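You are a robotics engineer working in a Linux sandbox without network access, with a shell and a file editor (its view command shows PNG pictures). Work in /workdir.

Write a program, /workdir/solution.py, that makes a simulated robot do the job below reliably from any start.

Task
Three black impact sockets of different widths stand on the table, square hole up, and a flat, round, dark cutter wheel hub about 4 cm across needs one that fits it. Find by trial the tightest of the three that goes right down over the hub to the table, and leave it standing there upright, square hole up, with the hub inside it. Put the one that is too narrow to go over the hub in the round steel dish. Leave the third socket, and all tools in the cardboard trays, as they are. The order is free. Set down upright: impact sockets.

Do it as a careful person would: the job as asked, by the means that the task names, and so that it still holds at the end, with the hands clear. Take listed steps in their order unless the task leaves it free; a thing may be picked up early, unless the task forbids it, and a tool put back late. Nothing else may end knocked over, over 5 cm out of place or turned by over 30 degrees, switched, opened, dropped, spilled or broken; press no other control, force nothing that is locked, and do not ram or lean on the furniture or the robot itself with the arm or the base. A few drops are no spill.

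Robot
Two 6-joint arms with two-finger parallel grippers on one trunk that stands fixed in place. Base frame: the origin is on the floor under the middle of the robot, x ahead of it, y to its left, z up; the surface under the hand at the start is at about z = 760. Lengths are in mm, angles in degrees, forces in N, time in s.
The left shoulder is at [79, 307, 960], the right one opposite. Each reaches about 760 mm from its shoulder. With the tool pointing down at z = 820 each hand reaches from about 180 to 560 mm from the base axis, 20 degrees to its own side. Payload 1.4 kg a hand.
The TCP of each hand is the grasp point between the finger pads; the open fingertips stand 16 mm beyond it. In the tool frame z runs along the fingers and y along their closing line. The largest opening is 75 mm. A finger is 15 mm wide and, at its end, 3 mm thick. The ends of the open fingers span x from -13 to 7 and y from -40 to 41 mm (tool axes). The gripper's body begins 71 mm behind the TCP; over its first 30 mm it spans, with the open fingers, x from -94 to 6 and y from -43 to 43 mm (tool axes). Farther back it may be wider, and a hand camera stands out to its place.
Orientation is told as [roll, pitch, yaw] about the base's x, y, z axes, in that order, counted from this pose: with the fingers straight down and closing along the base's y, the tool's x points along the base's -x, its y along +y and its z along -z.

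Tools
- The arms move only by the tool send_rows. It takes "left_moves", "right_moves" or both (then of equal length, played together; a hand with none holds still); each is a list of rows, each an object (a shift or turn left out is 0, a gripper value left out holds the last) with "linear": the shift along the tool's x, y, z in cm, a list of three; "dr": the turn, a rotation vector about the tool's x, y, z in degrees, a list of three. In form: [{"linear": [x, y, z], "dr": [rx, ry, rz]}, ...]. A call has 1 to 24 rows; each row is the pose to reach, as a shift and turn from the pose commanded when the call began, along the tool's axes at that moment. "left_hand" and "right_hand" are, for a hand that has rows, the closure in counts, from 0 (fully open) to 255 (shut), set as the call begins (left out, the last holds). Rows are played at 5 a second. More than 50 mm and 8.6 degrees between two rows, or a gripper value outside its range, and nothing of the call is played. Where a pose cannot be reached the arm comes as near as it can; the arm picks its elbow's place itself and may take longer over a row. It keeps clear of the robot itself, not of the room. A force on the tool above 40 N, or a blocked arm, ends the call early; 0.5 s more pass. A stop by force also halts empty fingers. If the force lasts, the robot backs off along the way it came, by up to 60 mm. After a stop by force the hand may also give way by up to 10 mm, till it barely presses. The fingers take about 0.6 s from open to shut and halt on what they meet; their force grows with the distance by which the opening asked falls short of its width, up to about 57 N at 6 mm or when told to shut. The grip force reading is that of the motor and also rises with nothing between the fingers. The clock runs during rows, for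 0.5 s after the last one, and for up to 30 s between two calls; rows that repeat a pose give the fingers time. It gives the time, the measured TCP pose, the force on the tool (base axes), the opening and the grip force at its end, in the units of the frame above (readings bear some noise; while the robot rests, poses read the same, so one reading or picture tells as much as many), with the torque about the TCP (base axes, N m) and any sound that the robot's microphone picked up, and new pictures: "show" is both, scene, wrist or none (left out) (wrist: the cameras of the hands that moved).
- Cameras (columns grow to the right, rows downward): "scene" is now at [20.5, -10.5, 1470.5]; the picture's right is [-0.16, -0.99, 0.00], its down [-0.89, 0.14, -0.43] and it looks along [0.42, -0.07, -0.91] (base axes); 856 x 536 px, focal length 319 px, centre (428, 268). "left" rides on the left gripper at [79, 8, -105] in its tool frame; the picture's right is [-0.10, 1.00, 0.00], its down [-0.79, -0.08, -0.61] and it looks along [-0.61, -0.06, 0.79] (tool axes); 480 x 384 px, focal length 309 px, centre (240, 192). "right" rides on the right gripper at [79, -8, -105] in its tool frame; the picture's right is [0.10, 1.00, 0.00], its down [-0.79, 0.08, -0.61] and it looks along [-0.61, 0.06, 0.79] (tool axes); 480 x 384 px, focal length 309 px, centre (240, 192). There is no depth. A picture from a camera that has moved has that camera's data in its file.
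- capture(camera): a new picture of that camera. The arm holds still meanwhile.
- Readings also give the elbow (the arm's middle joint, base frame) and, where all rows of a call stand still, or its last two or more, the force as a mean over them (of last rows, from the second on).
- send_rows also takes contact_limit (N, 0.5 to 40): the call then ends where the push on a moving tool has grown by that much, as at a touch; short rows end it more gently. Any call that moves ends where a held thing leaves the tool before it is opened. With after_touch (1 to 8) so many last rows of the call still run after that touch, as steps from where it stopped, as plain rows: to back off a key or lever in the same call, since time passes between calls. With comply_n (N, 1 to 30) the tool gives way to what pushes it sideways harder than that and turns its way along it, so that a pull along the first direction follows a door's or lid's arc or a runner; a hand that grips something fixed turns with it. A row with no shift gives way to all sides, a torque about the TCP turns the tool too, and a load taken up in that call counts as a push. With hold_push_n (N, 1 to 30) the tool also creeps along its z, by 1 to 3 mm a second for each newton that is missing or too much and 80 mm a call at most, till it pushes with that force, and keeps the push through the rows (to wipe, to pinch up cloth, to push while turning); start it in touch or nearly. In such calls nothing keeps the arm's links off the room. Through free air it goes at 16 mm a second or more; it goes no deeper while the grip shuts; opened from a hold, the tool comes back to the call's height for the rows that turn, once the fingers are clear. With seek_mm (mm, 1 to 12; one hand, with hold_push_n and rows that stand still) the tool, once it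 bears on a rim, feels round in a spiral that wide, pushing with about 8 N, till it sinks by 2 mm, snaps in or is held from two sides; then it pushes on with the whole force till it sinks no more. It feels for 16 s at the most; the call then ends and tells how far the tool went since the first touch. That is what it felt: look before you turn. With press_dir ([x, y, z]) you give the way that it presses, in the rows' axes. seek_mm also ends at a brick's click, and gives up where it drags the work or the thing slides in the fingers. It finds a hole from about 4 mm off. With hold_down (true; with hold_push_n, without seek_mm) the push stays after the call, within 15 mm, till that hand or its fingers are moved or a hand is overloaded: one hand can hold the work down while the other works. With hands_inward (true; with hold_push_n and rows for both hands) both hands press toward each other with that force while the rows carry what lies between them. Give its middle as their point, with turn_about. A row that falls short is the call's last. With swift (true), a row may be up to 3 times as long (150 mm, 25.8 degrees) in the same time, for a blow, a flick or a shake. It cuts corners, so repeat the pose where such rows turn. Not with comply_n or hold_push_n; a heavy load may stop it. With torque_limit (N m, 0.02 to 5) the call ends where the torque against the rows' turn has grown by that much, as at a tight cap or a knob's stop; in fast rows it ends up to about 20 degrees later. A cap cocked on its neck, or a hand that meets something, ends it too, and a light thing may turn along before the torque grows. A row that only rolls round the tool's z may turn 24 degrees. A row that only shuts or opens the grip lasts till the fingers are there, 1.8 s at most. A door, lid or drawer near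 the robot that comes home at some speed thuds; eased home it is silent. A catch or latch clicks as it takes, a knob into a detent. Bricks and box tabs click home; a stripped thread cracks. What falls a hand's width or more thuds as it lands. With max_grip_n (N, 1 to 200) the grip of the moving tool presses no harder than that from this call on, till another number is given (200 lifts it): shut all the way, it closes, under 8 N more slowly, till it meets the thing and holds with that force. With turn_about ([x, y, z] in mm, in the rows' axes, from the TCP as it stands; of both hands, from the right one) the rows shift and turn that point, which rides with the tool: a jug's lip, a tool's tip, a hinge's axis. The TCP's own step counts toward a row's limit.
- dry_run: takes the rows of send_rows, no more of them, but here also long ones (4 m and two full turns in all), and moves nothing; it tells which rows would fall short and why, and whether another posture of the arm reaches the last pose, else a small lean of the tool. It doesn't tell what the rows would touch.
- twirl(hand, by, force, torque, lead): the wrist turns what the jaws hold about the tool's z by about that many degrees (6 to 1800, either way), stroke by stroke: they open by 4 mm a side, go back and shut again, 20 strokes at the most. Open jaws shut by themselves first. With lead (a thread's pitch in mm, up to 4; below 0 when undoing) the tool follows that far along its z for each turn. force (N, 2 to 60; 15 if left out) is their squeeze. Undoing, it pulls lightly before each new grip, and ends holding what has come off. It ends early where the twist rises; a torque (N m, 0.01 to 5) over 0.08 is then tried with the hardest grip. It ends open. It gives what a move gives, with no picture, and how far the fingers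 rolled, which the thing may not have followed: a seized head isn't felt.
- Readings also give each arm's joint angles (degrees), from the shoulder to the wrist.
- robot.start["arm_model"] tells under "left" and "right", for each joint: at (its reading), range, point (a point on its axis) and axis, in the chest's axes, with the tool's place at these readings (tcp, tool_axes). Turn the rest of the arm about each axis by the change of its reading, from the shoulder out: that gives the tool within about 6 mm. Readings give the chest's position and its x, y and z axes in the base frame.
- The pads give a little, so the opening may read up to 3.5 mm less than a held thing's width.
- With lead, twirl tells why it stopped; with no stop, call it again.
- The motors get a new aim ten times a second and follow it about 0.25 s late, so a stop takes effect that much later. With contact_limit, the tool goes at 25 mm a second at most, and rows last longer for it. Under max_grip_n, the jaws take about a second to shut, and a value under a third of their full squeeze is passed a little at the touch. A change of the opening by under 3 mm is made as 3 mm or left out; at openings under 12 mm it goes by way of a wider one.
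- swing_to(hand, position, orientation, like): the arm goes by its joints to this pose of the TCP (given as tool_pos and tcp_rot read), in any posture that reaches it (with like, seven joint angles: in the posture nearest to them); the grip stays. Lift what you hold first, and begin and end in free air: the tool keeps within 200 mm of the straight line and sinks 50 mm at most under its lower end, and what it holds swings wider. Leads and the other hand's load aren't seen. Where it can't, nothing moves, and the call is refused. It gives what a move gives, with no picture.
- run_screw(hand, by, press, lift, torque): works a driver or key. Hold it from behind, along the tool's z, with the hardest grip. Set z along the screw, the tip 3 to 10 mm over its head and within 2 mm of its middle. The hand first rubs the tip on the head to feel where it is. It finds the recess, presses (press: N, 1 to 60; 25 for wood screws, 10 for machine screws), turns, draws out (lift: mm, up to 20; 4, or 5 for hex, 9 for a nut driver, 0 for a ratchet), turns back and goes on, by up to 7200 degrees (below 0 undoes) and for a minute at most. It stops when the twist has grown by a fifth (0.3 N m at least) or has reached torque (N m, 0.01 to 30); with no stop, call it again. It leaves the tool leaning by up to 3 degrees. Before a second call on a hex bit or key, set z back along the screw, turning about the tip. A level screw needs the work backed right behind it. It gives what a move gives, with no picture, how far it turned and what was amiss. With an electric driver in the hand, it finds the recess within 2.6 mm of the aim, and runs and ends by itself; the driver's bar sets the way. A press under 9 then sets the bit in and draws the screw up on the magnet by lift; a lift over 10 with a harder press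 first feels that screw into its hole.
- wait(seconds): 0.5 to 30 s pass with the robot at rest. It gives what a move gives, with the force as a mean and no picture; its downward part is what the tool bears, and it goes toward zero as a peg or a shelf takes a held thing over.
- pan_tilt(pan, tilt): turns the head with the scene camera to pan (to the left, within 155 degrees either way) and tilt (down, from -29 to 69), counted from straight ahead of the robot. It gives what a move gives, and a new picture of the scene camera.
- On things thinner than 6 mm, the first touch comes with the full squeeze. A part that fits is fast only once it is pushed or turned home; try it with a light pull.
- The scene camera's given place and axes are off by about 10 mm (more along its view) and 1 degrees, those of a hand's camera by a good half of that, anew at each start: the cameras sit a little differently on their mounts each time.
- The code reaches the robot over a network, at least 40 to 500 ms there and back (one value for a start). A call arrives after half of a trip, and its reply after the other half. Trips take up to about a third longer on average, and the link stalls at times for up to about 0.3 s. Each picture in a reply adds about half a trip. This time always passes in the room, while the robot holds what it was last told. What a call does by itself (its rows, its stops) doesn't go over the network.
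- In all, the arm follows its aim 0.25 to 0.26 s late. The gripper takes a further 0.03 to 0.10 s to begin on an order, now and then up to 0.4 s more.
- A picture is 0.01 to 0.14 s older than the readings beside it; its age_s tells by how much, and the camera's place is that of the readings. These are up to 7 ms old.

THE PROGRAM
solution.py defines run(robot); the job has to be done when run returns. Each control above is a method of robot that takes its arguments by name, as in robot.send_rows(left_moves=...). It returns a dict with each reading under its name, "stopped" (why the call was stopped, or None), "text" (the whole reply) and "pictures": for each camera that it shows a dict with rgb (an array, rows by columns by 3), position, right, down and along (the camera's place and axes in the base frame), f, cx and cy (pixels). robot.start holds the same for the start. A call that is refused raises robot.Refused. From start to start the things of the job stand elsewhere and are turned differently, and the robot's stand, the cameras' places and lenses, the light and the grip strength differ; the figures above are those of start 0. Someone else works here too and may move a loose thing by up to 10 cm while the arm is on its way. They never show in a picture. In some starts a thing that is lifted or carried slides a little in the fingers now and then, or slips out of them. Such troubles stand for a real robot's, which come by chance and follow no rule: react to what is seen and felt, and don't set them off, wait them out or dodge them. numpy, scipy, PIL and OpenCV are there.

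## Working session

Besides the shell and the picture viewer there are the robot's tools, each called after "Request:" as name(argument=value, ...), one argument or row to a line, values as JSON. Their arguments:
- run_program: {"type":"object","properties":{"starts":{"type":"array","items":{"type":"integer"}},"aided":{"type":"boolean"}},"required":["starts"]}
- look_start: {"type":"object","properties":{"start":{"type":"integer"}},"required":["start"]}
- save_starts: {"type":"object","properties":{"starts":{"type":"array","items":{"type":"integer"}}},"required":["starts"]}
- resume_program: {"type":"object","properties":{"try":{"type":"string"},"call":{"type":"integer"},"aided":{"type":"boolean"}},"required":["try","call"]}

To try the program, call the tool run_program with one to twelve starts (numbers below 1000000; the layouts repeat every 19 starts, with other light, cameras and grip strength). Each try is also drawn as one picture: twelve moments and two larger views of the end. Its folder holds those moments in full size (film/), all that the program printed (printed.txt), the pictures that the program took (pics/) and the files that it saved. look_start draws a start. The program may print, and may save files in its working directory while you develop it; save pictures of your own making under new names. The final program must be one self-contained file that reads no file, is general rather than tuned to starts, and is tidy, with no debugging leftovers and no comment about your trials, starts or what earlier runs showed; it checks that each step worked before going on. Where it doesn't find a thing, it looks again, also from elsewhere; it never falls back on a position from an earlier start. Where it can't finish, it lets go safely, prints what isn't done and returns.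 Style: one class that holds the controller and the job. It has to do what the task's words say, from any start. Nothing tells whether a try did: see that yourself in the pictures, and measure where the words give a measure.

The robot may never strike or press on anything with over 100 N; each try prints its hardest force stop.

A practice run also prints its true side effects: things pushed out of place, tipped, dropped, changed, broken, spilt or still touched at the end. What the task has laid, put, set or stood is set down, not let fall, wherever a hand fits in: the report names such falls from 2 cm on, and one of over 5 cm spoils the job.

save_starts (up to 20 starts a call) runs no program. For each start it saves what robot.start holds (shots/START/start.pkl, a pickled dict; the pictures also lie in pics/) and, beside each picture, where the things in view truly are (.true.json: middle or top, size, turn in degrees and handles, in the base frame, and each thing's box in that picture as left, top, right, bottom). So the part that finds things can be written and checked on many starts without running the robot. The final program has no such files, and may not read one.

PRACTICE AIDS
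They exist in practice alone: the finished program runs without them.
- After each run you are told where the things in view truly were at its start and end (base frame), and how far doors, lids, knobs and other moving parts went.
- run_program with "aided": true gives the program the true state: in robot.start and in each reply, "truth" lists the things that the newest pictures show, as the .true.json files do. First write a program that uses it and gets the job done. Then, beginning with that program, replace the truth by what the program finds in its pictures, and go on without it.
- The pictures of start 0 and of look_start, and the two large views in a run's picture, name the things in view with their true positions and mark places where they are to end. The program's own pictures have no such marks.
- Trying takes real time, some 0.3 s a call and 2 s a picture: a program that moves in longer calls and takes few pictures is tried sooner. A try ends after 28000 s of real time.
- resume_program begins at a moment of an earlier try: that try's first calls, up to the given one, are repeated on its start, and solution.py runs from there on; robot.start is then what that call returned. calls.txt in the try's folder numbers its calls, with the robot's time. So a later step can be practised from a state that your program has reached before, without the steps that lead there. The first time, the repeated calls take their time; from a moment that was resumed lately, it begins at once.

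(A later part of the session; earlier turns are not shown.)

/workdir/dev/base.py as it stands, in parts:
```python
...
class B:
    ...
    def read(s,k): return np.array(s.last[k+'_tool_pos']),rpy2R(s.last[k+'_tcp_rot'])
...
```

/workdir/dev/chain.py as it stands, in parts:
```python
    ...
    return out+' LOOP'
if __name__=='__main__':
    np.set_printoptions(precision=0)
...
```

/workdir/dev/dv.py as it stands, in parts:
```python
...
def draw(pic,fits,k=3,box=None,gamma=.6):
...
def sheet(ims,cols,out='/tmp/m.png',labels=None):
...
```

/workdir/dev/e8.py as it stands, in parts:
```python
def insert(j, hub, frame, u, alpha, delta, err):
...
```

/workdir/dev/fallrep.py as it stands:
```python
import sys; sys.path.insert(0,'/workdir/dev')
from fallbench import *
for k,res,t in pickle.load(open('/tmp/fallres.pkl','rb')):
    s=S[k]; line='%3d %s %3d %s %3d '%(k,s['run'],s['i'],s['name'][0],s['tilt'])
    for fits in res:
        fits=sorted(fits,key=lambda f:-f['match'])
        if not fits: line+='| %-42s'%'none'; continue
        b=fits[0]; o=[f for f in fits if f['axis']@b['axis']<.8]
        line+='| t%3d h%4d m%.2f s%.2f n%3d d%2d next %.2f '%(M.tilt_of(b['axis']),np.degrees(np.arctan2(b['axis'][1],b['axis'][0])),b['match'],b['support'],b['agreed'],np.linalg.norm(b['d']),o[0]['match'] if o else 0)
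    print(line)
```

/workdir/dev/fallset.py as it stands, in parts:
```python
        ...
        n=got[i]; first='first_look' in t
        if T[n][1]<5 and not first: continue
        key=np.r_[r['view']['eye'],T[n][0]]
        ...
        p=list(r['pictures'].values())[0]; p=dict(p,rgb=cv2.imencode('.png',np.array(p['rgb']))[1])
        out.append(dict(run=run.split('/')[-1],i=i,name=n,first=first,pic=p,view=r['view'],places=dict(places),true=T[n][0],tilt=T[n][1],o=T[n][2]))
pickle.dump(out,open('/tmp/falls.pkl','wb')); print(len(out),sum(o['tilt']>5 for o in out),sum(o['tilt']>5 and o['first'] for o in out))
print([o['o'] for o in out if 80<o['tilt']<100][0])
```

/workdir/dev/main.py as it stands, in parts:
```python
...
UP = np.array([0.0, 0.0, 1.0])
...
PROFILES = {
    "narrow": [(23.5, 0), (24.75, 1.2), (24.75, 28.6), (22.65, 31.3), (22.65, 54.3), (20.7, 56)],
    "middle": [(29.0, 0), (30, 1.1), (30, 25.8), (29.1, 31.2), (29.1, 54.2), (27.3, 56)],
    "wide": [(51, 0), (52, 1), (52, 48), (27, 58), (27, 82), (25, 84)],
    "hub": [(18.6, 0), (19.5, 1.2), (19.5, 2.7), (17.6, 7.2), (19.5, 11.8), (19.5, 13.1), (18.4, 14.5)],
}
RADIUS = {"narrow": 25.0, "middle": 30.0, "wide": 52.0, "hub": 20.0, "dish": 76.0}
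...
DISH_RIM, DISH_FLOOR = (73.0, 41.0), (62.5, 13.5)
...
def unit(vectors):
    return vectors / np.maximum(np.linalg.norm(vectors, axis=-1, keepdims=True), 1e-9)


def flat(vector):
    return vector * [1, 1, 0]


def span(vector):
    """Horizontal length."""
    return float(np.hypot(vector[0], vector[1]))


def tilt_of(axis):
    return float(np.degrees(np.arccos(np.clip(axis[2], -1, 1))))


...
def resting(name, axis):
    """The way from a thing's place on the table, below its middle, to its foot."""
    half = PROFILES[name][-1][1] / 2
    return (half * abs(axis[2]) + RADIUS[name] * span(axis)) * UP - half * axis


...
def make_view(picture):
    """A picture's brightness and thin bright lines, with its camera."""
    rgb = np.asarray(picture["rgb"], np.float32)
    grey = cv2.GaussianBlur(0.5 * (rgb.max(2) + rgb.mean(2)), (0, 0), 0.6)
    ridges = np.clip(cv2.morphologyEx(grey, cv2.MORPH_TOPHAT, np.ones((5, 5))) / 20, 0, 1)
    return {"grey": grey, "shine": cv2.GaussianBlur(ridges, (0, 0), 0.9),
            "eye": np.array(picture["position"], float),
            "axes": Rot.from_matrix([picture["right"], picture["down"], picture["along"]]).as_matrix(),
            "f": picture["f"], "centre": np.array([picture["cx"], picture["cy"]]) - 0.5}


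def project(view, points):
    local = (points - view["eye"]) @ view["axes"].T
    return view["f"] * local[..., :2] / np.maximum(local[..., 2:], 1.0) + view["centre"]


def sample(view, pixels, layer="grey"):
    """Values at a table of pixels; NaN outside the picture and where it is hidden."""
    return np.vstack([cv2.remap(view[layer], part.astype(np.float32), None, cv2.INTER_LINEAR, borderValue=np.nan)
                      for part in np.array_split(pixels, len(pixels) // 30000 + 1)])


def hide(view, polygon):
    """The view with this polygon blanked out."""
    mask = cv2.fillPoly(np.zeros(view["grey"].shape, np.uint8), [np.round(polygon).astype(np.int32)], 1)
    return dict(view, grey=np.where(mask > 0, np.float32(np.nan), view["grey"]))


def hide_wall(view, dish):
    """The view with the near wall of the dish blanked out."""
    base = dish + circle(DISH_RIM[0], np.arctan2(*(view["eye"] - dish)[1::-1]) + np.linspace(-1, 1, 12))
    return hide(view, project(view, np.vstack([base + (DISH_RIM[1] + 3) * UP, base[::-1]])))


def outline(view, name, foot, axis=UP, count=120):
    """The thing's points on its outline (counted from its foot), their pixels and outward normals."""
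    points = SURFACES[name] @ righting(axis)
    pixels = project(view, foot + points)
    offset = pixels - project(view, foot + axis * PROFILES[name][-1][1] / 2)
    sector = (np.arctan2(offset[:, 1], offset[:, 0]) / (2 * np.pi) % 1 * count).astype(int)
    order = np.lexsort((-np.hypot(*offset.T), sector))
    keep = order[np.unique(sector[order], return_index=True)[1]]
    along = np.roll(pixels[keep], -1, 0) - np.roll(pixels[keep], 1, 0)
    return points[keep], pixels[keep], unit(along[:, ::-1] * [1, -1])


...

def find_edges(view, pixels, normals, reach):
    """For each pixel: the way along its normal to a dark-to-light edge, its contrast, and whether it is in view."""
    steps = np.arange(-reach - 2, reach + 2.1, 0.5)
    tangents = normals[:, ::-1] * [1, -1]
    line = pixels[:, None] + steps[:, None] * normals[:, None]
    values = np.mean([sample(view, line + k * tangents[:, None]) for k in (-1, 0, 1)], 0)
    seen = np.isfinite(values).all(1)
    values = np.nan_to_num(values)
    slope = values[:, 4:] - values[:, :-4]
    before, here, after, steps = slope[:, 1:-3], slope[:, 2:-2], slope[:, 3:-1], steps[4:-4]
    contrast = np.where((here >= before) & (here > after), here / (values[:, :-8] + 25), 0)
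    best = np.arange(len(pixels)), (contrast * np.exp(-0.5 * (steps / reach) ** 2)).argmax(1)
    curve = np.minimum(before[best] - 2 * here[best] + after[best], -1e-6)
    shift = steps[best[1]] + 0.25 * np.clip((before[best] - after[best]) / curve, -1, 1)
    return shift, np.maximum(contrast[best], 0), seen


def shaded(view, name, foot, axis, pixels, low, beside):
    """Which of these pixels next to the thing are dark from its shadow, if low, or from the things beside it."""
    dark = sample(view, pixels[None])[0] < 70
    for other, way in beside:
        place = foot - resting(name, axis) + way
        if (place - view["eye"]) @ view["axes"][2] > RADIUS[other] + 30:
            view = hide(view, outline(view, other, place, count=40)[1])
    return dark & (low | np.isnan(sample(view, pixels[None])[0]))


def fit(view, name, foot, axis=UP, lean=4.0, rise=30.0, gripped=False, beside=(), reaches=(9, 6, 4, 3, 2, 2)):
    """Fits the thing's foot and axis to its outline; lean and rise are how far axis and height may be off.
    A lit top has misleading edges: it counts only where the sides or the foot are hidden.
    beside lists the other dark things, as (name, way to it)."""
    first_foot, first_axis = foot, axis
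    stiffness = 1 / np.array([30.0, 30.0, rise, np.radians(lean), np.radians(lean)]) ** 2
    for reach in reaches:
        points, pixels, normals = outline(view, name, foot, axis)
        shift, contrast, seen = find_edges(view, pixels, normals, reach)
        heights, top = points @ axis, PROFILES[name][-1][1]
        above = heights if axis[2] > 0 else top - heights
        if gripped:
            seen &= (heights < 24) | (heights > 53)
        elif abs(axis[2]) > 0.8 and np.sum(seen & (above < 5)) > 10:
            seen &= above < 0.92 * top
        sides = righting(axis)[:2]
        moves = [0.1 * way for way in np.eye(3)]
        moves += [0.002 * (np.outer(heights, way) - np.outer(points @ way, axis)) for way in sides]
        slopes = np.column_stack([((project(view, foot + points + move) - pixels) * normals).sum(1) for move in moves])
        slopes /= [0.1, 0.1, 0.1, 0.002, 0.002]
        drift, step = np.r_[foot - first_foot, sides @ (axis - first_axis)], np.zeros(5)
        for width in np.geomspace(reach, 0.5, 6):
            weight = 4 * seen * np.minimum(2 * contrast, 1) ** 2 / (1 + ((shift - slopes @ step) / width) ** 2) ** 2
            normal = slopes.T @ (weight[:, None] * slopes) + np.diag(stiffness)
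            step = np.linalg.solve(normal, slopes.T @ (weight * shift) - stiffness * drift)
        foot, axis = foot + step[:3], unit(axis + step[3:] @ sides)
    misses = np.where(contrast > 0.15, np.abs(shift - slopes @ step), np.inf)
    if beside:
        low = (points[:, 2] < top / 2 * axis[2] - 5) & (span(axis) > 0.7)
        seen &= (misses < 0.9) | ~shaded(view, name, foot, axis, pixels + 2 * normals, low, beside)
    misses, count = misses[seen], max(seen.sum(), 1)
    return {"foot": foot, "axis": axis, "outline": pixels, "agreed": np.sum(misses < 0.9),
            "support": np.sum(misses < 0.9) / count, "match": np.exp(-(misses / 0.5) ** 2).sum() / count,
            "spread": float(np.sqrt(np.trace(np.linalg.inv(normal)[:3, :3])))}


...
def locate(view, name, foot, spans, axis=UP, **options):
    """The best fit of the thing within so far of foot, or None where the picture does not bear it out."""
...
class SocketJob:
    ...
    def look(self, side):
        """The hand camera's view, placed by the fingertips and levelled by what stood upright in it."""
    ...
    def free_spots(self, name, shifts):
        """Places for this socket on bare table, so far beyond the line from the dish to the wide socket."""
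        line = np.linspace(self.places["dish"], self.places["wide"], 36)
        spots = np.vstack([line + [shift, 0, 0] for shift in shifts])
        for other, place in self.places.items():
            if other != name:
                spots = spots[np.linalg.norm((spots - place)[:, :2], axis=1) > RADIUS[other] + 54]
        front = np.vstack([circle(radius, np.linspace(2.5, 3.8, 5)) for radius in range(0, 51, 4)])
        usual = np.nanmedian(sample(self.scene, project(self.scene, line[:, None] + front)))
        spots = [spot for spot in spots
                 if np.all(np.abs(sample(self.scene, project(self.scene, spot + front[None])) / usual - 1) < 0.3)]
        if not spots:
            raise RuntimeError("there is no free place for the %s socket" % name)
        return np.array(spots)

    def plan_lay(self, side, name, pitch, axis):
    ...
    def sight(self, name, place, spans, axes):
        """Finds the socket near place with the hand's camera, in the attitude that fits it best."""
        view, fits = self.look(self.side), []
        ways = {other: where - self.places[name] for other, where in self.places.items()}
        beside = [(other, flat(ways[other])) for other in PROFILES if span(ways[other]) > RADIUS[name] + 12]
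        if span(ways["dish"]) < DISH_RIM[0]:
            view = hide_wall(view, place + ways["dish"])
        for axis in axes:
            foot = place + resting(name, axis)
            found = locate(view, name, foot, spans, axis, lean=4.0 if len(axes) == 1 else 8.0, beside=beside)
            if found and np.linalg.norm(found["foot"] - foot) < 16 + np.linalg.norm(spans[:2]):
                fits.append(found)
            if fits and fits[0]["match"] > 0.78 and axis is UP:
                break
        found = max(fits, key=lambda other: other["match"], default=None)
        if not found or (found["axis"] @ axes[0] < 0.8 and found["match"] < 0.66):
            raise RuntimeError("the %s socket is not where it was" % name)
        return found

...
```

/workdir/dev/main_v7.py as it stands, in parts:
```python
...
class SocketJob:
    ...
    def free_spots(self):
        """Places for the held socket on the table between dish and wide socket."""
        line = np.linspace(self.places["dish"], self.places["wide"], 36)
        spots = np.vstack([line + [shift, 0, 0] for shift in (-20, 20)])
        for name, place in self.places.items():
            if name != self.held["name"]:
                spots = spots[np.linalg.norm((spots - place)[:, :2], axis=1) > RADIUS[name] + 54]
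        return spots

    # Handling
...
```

```bash
cd /workdir; cp dev/main.py dev/main_v8.py; python - <<'E'
s=open('dev/main.py').read()
def rep(a,b):
    global s
    assert s.count(a)==1,(a,s.count(a)); s=s.replace(a,b)
def between(a,b,new):
    global s
    i=s.index(a); j=s.index(b,i); s=s[:i]+new+s[j:]
rep('''    """A picture's brightness and thin bright lines, with its camera."""''','''    """A picture's brightness and thin bright lines, with its camera.
    "beside" may be set to the ways from the thing that is sought to the things round it."""''')
rep('''(0, 0), 0.9),
            "eye"''','''(0, 0), 0.9), "beside": {},
            "eye"''')
between('def hide_wall(','def outline(','''def behind_wall(eye, points, dish):
    """Which of these points the wall of the dish hides."""
    x, y, height = (np.linspace(points, eye, 120) - dish).T
    wall = np.interp(height, (DISH_FLOOR[1], DISH_RIM[1]), (DISH_FLOOR[0] + 2, DISH_RIM[0]))
    return ((np.abs(np.hypot(x, y) - wall) < 6) & (height < DISH_RIM[1] + 4)).any(1)


''')
rep('''    """The thing's points on its outline (counted from its foot), their pixels and outward normals."""''','''    """The thing's points on its open outline (counted from its foot), their pixels and outward normals."""''')
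rep('''    return points[keep], pixels[keep], unit(along[:, ::-1] * [1, -1])
''','''    if "dish" in view["beside"]:
        hidden = behind_wall(view["eye"], foot + points[keep], foot - resting(name, axis) + view["beside"]["dish"])
        keep, along = keep[~hidden | hidden.all()], along[~hidden | hidden.all()]
    return points[keep], pixels[keep], unit(along[:, ::-1] * [1, -1])
''')
between('def shaded(','    first_foot, first_axis','''def shaded(view, place, pixels, low):
    """Which of these pixels round the thing at place are dark from its shadow, if low, or from a thing beside it."""
    bare = dict(view, beside={})
    for name, way in view["beside"].items():
        if name in PROFILES and (place + way - view["eye"]) @ view["axes"][2] > RADIUS[name] + 30:
            bare = hide(bare, outline(bare, name, place + way, count=40)[1])
    return (sample(view, pixels[None])[0] < 70) & (low | np.isnan(sample(bare, pixels[None])[0]))


def fit(view, name, foot, axis=UP, lean=4.0, rise=30.0, gripped=False, reaches=(9, 6, 4, 3, 2, 2)):
    """Fits the thing's foot and axis to its outline; lean and rise are how far axis and height may be off.
    A lit top has misleading edges: it counts only where the sides or the foot are hidden."""
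''')
rep('''    if beside:
        low = (points[:, 2] < top / 2 * axis[2] - 5) & (span(axis) > 0.7)
        seen &= (misses < 0.9) | ~shaded(view, name, foot, axis, pixels + 2 * normals, low, beside)
''','''    low = (points[:, 2] < top / 2 * axis[2] - 5) & (span(axis) > 0.7)
    seen &= (misses < 0.9) | ~shaded(view, foot - resting(name, axis), pixels + 2 * normals, low)
''')
between('        view, fits = self.look(self.side), []','        for axis in axes:','''        ways = {other: where - self.places[name] for other, where in self.places.items()}
        beside = {other: way for other, way in ways.items() if other == "dish" or span(way) > RADIUS[name] + 12}
        view, fits = dict(self.look(self.side), beside=beside), []
''')
rep(", beside=beside)\n            if found and",")\n            if found and")
between('        usual = np.nanmedian(','''            raise RuntimeError("there is no free place for the %s''','''        grey = sample(self.scene, project(self.scene, spots[:, None] + front))
        spots = spots[(np.abs(grey / np.nanmedian(grey) - 1) < 0.3).all(1)]
        if len(spots) == 0:
''')
rep("        return np.array(spots)\n","        return spots\n")
open('dev/main.py','w').write(s)
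b=open('dev/fallset.py').read()
b=b.replace("if T[n][1]<5 and not first: continue","near=np.linalg.norm((T[n][0]-T['dish'][0])[:2])<135\n        if T[n][1]<5 and not first and not near: continue").replace("first=first,","first=first,near=near,")
open('dev/fallset.py','w').write(b)
E
python dev/fallset.py
cat > dev/fallbench.py <<'E'
import sys; sys.path.insert(0,'/workdir/dev')
from dv import *; import main as M, time
from multiprocessing import Pool
cv2.setNumThreads(1)
S=pickle.load(open('/tmp/falls.pkl','rb'))
def vw(s):
    p=dict(s['pic'],rgb=cv2.imdecode(s['pic']['rgb'],1)); n=s['name']; P=s['places']
    beside={o:w-P[n] for o,w in P.items() if o=='dish' or M.span(w-P[n])>M.RADIUS[n]+12}
    return dict(M.make_view(p),beside=beside,**s['view']),p
def allfits(s):
    v,p=vw(s); n=s['name']; P=s['places']; place=M.flat(s['true'])+(774 if s['true'][2]>768 and n=='narrow' else 760)*M.UP
    out=[]
    for ax in [M.UP]+(M.FALLEN if s['first'] else []):
        foot=place+M.resting(n,ax); f=M.locate(v,n,foot,(30,30,40) if s['first'] else (28,28,20),ax,lean=8.0 if s['first'] else 4.0)
        if f and np.linalg.norm(f['foot']-foot)<58: out.append(dict(f,d=f['foot']-M.resting(n,f['axis'])-place))
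    return out
def one(k):
    s=S[k]; t=time.time(); return k,[allfits(s)],time.time()-t
if __name__=='__main__':
    ks=[k for k,s in enumerate(S) if eval(sys.argv[1])]
    R=Pool(2).map(one,ks,1); pickle.dump(R,open('/tmp/fallres.pkl','wb'))
E
time OMP_NUM_THREADS=1 python dev/fallbench.py "s['near'] and (s['first'] or s['tilt']<5 and s['run'] in ('039_start4','036_start4'))"; python dev/fallrep.py
```

```text
342 165 71
{'name': 'loose impact socket', 'centre': [490.0, -162.0, 785.0], 'size': [50.0, 50.0, 56.0], 'yaw': 50.0, 'tilt': 94, 'foot_top_z': [751.0, 819.0]}
 60 031_start14  98 n  92 | t 81 h 103 m0.90 s0.98 n 95 d48 next 0.70 
 61 031_start14 117 n  92 | t 92 h 101 m0.76 s0.86 n103 d 5 next 0.66 
 98 034_start7  90 n  94 | t 88 h -57 m0.65 s0.76 n 58 d12 next 0.63 
 99 034_start7 107 n  94 | t 92 h 121 m0.62 s0.76 n 60 d11 next 0.60 
100 034_start7 123 n  94 | t 93 h 119 m0.74 s0.85 n 66 d10 next 0.51 
101 034_start7 140 n  94 | t 92 h 122 m0.83 s0.98 n 93 d 9 next 0.49 
102 034_start7 153 n  94 | t 92 h 120 m0.70 s0.93 n 96 d 7 next 0.57 
103 034_start7 170 n  94 | t 92 h 122 m0.75 s0.82 n 73 d 9 next 0.53 
104 034_start7 183 n  94 | t 94 h 120 m0.79 s0.93 n 91 d10 next 0.54 
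105 034_start7 197 n  94 | t 91 h 119 m0.82 s1.00 n102 d 7 next 0.61 
110 034_start7 228 n  94 | t 95 h 119 m0.76 s0.89 n 86 d10 next 0.60 
111 034_start7 242 n  94 | t 90 h 120 m0.70 s0.86 n 84 d 9 next 0.42 
112 035_start7  11 n  94 | t 93 h 122 m0.65 s0.84 n 56 d14 next 0.64 
113 035_start7  23 n  94 | t 91 h 120 m0.83 s0.98 n 81 d 7 next 0.53 
123 036_start4 129 n   0 | t  2 h 160 m0.71 s0.96 n 73 d11 next 0.47 
124 036_start4 133 n   0 | t  0 h-118 m0.75 s0.96 n 89 d 6 next 0.00 
125 036_start4 136 n   0 | t  0 h  -4 m0.72 s0.97 n 89 d 5 next 0.00 
126 036_start4 139 n   0 | t  2 h-173 m0.59 s0.81 n 75 d 6 next 0.00 
127 036_start4 142 n   0 | t  0 h -19 m0.66 s0.88 n 77 d 4 next 0.00 
131 036_start8 150 n   0 | t  2 h  54 m0.67 s0.90 n 79 d14 next 0.48 
229 039_start11  87 n   0 | t  3 h  97 m0.79 s0.90 n 78 d20 next 0.49 
234 039_start11 136 n   0 | t165 h-120 m0.65 s0.84 n 52 d31 next 0.57 
235 039_start11 162 n   0 | t  0 h -92 m0.77 s0.90 n 79 d14 next 0.48 
241 039_start12 116 n   0 | t 17 h  58 m0.63 s0.84 n 54 d 9 next 0.58 
242 039_start12 141 n   0 | t  1 h   9 m0.93 s0.99 n 75 d15 next 0.46 
244 039_start12 190 n   0 | t  0 h -56 m0.95 s1.00 n 54 d14 next 0.60 
246 039_start12 217 n   0 | t 12 h  61 m0.58 s0.74 n 45 d 7 next 0.54 
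247 039_start12 244 n   0 | t 14 h  44 m0.56 s0.80 n 55 d11 next 0.49 
248 039_start12 336 n   0 | t  6 h  97 m0.87 s1.00 n 87 d26 next 0.55 
254 039_start12 384 n   0 | t  1 h -43 m0.90 s1.00 n 88 d19 next 0.55 
264 039_start2 292 m  90 | t 92 h  40 m0.85 s0.92 n 95 d11 next 0.71 
265 039_start2 308 m  90 | t 91 h  42 m0.82 s0.96 n109 d10 next 0.67 
270 039_start2 356 m  90 | t 88 h  41 m0.75 s1.00 n117 d10 next 0.65 
271 039_start2 374 m  90 | t 88 h  42 m0.86 s0.97 n111 d10 next 0.66 
272 039_start2 437 m  90 | t 92 h  41 m0.82 s0.93 n106 d10 next 0.60 
277 039_start2 480 m  90 | t 93 h  17 m0.85 s0.91 n 96 d13 next 0.70 
278 039_start2 499 m  90 | t 92 h  17 m0.84 s0.97 n114 d11 next 0.66 
283 039_start2 565 m  90 | t 92 h   2 m0.82 s0.96 n112 d12 next 0.66 
288 039_start2 630 m  90 | t 92 h  -8 m0.85 s0.98 n116 d13 next 0.73 
293 039_start2 677 m  90 | t 92 h -16 m0.83 s0.94 n110 d 9 next 0.69 
298 039_start2 748 m  92 | t 95 h -28 m0.76 s0.91 n109 d11 next 0.61 
299 039_start2 769 m  92 | t 93 h -30 m0.86 s0.97 n108 d10 next 0.67 
300 039_start2 814 m  90 | t 90 h -21 m0.88 s0.95 n 91 d10 next 0.71 
303 039_start2 864 m  90 | t 91 h -30 m0.45 s0.66 n 71 d46 next 0.00 
304 039_start2 886 m  90 | t104 h  -6 m0.46 s0.69 n 75 d61 next 0.00 
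306 039_start4  23 n   0 | t  0 h-150 m0.83 s0.99 n 87 d 4 next 0.00 
307 039_start4  42 n   0 | t 15 h  54 m0.58 s0.78 n 57 d12 next 0.49 
308 039_start4  64 n   0 | t  2 h-177 m0.91 s1.00 n 63 d 7 next 0.58 
309 039_start4  68 n   0 | t  1 h  15 m0.93 s0.98 n 63 d 7 next 0.00 
310 039_start4  71 n   0 | t  0 h  11 m0.82 s0.98 n 59 d 3 next 0.00 
311 039_start4  74 n   0 | t  0 h-167 m0.67 s0.76 n 45 d 3 next 0.00 
312 039_start4  90 n   0 | t  2 h  29 m0.94 s1.00 n 69 d 9 next 0.77 
313 039_start4 114 n   0 | t 20 h  68 m0.63 s0.82 n 63 d15 next 0.40 
314 039_start4 142 n   0 | t 17 h  46 m0.55 s0.76 n 53 d15 next 0.49 
315 039_start4 284 n   0 | t  0 h -40 m0.91 s1.00 n 74 d 6 next 0.58 
316 039_start4 288 n   0 | t  0 h-125 m0.89 s0.99 n 78 d 5 next 0.00 
317 039_start4 291 n   0 | t  0 h -53 m0.83 s0.99 n 89 d 3 next 0.00 
318 039_start4 294 n   0 | t  0 h-160 m0.55 s0.71 n 64 d 3 next 0.00 
319 039_start4 297 n   0 | t  0 h-136 m0.52 s0.71 n 61 d 4 next 0.00 
320 039_start4 309 n   0 | t  0 h-171 m0.53 s0.67 n 56 d 5 next 0.00 
321 039_start4 334 n   0 | t  1 h 122 m0.81 s0.91 n 69 d 7 next 0.61 
322 039_start4 338 n   0 | t  0 h 139 m0.86 s0.97 n 76 d 6 next 0.00 
323 039_start4 341 n   0 | t  0 h   0 m0.84 s0.95 n 74 d 4 next 0.00 
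324 039_start4 344 n   0 | t  0 h  96 m0.81 s0.92 n 73 d 4 next 0.00 
325 039_start4 347 n   0 | t  0 h 141 m0.78 s0.91 n 72 d 4 next 0.00 
326 039_start4 513 m   0 | t  1 h -53 m0.76 s0.86 n 70 d12 next 0.57 
327 039_start4 517 m   0 | t  0 h  64 m0.80 s0.99 n 78 d10 next 0.00 
328 039_start4 520 m   0 | t  0 h 148 m0.77 s0.96 n 77 d 8 next 0.00 
329 039_start4 523 m   0 | t  0 h 142 m0.68 s0.90 n 72 d 7 next 0.00 
330 039_start4 529 m   0 | t  0 h 136 m0.65 s0.85 n 67 d 7 next 0.00 
331 039_start4 535 m   0 | t  0 h 137 m0.73 s0.92 n 73 d 7 next 0.00 
336 039_start8  91 n   0 | t  2 h 142 m0.94 s1.00 n 87 d10 next 0.51 
real	2m2.884s
user	3m52.076s
sys	0m7.941s
```

```bash
cd /workdir; cat > dev/fallshow.py <<'E'
import sys; sys.path.insert(0,'/workdir/dev')
from fallbench import *
R={k:res for k,res,t in pickle.load(open('/tmp/fallres.pkl','rb'))}
ims=[];lab=[]
for a in sys.argv[1:]:
    k=int(a); s=S[k]; v,p=vw(s); n=s['name']
    fits=[f for f in R[k][0] if abs(M.tilt_of(f['axis'])-s['tilt'])<25] or R[k][0]
    f=max(fits,key=lambda f:f['match'])
    pts,px,nm=M.outline(v,n,f['foot'],f['axis']); sh,c,seen=M.find_edges(v,px,nm,2)
    f=dict(f,dbg=(0,px,nm,sh,0,(abs(sh)<.9)&(c>.15)&seen,seen,0)); ims.append(draw(p,[f],k=4 if s['first'] else 2)); lab.append(a)
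sheet(ims,4,labels=lab)
E
python dev/fallshow.py 241 246 307 313 314 234 312 311 98 123 131 318
```

```text
(no output)
```

View /tmp/m.png

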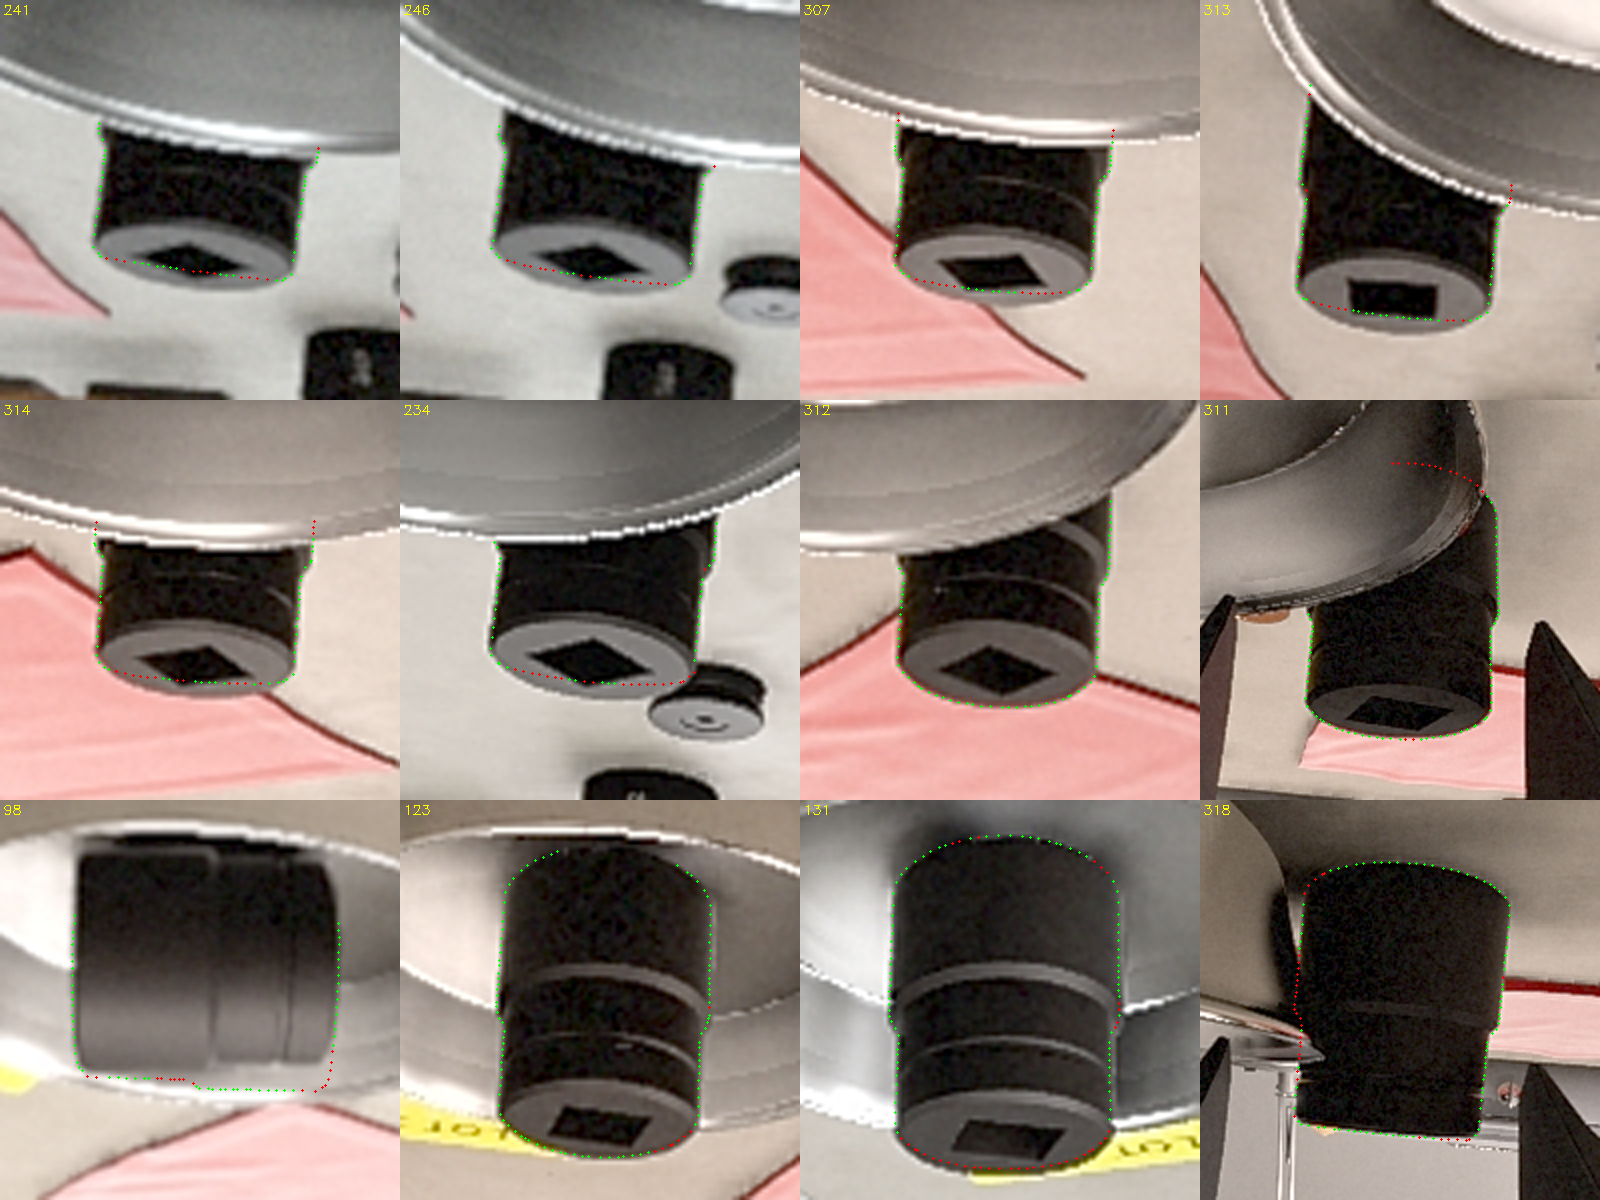

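```bash
cd /workdir; python - <<'E'
s=open('dev/main.py').read()
def rep(a,b):
    global s
    assert s.count(a)==1,(a,s.count(a)); s=s.replace(a,b)
rep('''def find_edges(view, pixels, normals, reach):
    """For each pixel: the way along its normal to a dark-to-light edge, its contrast, and whether it is in view."""''','''def find_edges(view, pixels, normals, reach, lit=False):
    """For each pixel: the way along its normal to a dark-to-light edge, its contrast, and whether it is in view.
    Where the thing may be lit, an edge that starts from black has less of a lead."""''')
rep('''    contrast = np.where((here >= before) & (here > after), here / (values[:, :-8] + 25), 0)
''','''    inner = values[:, :-8] + np.reshape(np.where(lit, 120, 25), (-1, 1))
    contrast = np.where((here >= before) & (here > after), here / inner, 0)
''')
rep('''        shift, contrast, seen = find_edges(view, pixels, normals, reach)
        heights, top = points @ axis, PROFILES[name][-1][1]
        above = heights if axis[2] > 0 else top - heights
        if gripped:
            seen &= (heights < 24) | (heights > 53)
        elif abs(axis[2]) > 0.8 and np.sum(seen & (above < 5)) > 10:
            seen &= above < 0.92 * top
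''','''        heights, top = points @ axis, PROFILES[name][-1][1]
        above = heights if axis[2] > 0 else top - heights
        lit = (above > 0.92 * top) & (abs(axis[2]) > 0.8 and not gripped)
        shift, contrast, seen = find_edges(view, pixels, normals, reach, lit & (name != "hub"))
        if gripped:
            seen &= (heights < 24) | (heights > 53)
        elif np.sum(seen & (above < 5)) > 10:
            seen &= ~lit
''')
open('dev/main.py','w').write(s)
E
time OMP_NUM_THREADS=1 python dev/fallbench.py "s['near'] and s['tilt']<5 and (s['first'] or s['run'] in ('036_start4',))"; python dev/fallrep.py
```

```text
123 036_start4 129 n   0 | t  2 h 160 m0.71 s0.96 n 73 d11 next 0.47 
124 036_start4 133 n   0 | t  0 h-112 m0.74 s0.95 n 88 d 6 next 0.00 
125 036_start4 136 n   0 | t  0 h  -3 m0.71 s0.98 n 90 d 5 next 0.00 
126 036_start4 139 n   0 | t  2 h-172 m0.60 s0.82 n 76 d 6 next 0.00 
127 036_start4 142 n   0 | t  0 h -24 m0.64 s0.89 n 78 d 4 next 0.00 
131 036_start8 150 n   0 | t  2 h  54 m0.67 s0.90 n 79 d14 next 0.48 
229 039_start11  87 n   0 | t  3 h  97 m0.79 s0.90 n 78 d20 next 0.49 
234 039_start11 136 n   0 | t  3 h -23 m0.96 s1.00 n 51 d11 next 0.64 
235 039_start11 162 n   0 | t  0 h -92 m0.77 s0.90 n 79 d14 next 0.48 
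241 039_start12 116 n   0 | t  3 h -33 m0.95 s1.00 n 55 d 9 next 0.94 
242 039_start12 141 n   0 | t  1 h   9 m0.93 s0.99 n 76 d15 next 0.46 
244 039_start12 190 n   0 | t  0 h -56 m0.95 s1.00 n 54 d14 next 0.60 
246 039_start12 217 n   0 | t 12 h  60 m0.59 s0.74 n 45 d 7 next 0.51 
247 039_start12 244 n   0 | t  2 h -77 m0.86 s0.93 n 57 d10 next 0.78 
248 039_start12 336 n   0 | t  6 h  97 m0.87 s1.00 n 87 d26 next 0.55 
254 039_start12 384 n   0 | t  1 h -43 m0.90 s1.00 n 88 d19 next 0.55 
307 039_start4  42 n   0 | t 15 h  54 m0.58 s0.78 n 57 d12 next 0.49 
308 039_start4  64 n   0 | t  2 h-177 m0.91 s1.00 n 63 d 7 next 0.58 
312 039_start4  90 n   0 | t  2 h  29 m0.94 s1.00 n 70 d 9 next 0.76 
313 039_start4 114 n   0 | t  3 h  38 m0.94 s1.00 n 71 d11 next 0.82 
314 039_start4 142 n   0 | t  3 h  25 m0.92 s0.98 n 61 d10 next 0.85 
315 039_start4 284 n   0 | t  0 h -40 m0.91 s1.00 n 74 d 6 next 0.58 
321 039_start4 334 n   0 | t  1 h 122 m0.81 s0.91 n 69 d 7 next 0.61 
326 039_start4 513 m   0 | t  1 h -53 m0.76 s0.86 n 70 d12 next 0.57 
336 039_start8  91 n   0 | t  2 h 142 m0.94 s1.00 n 87 d10 next 0.51 
real	0m48.668s
user	1m31.392s
sys	0m2.356s
```

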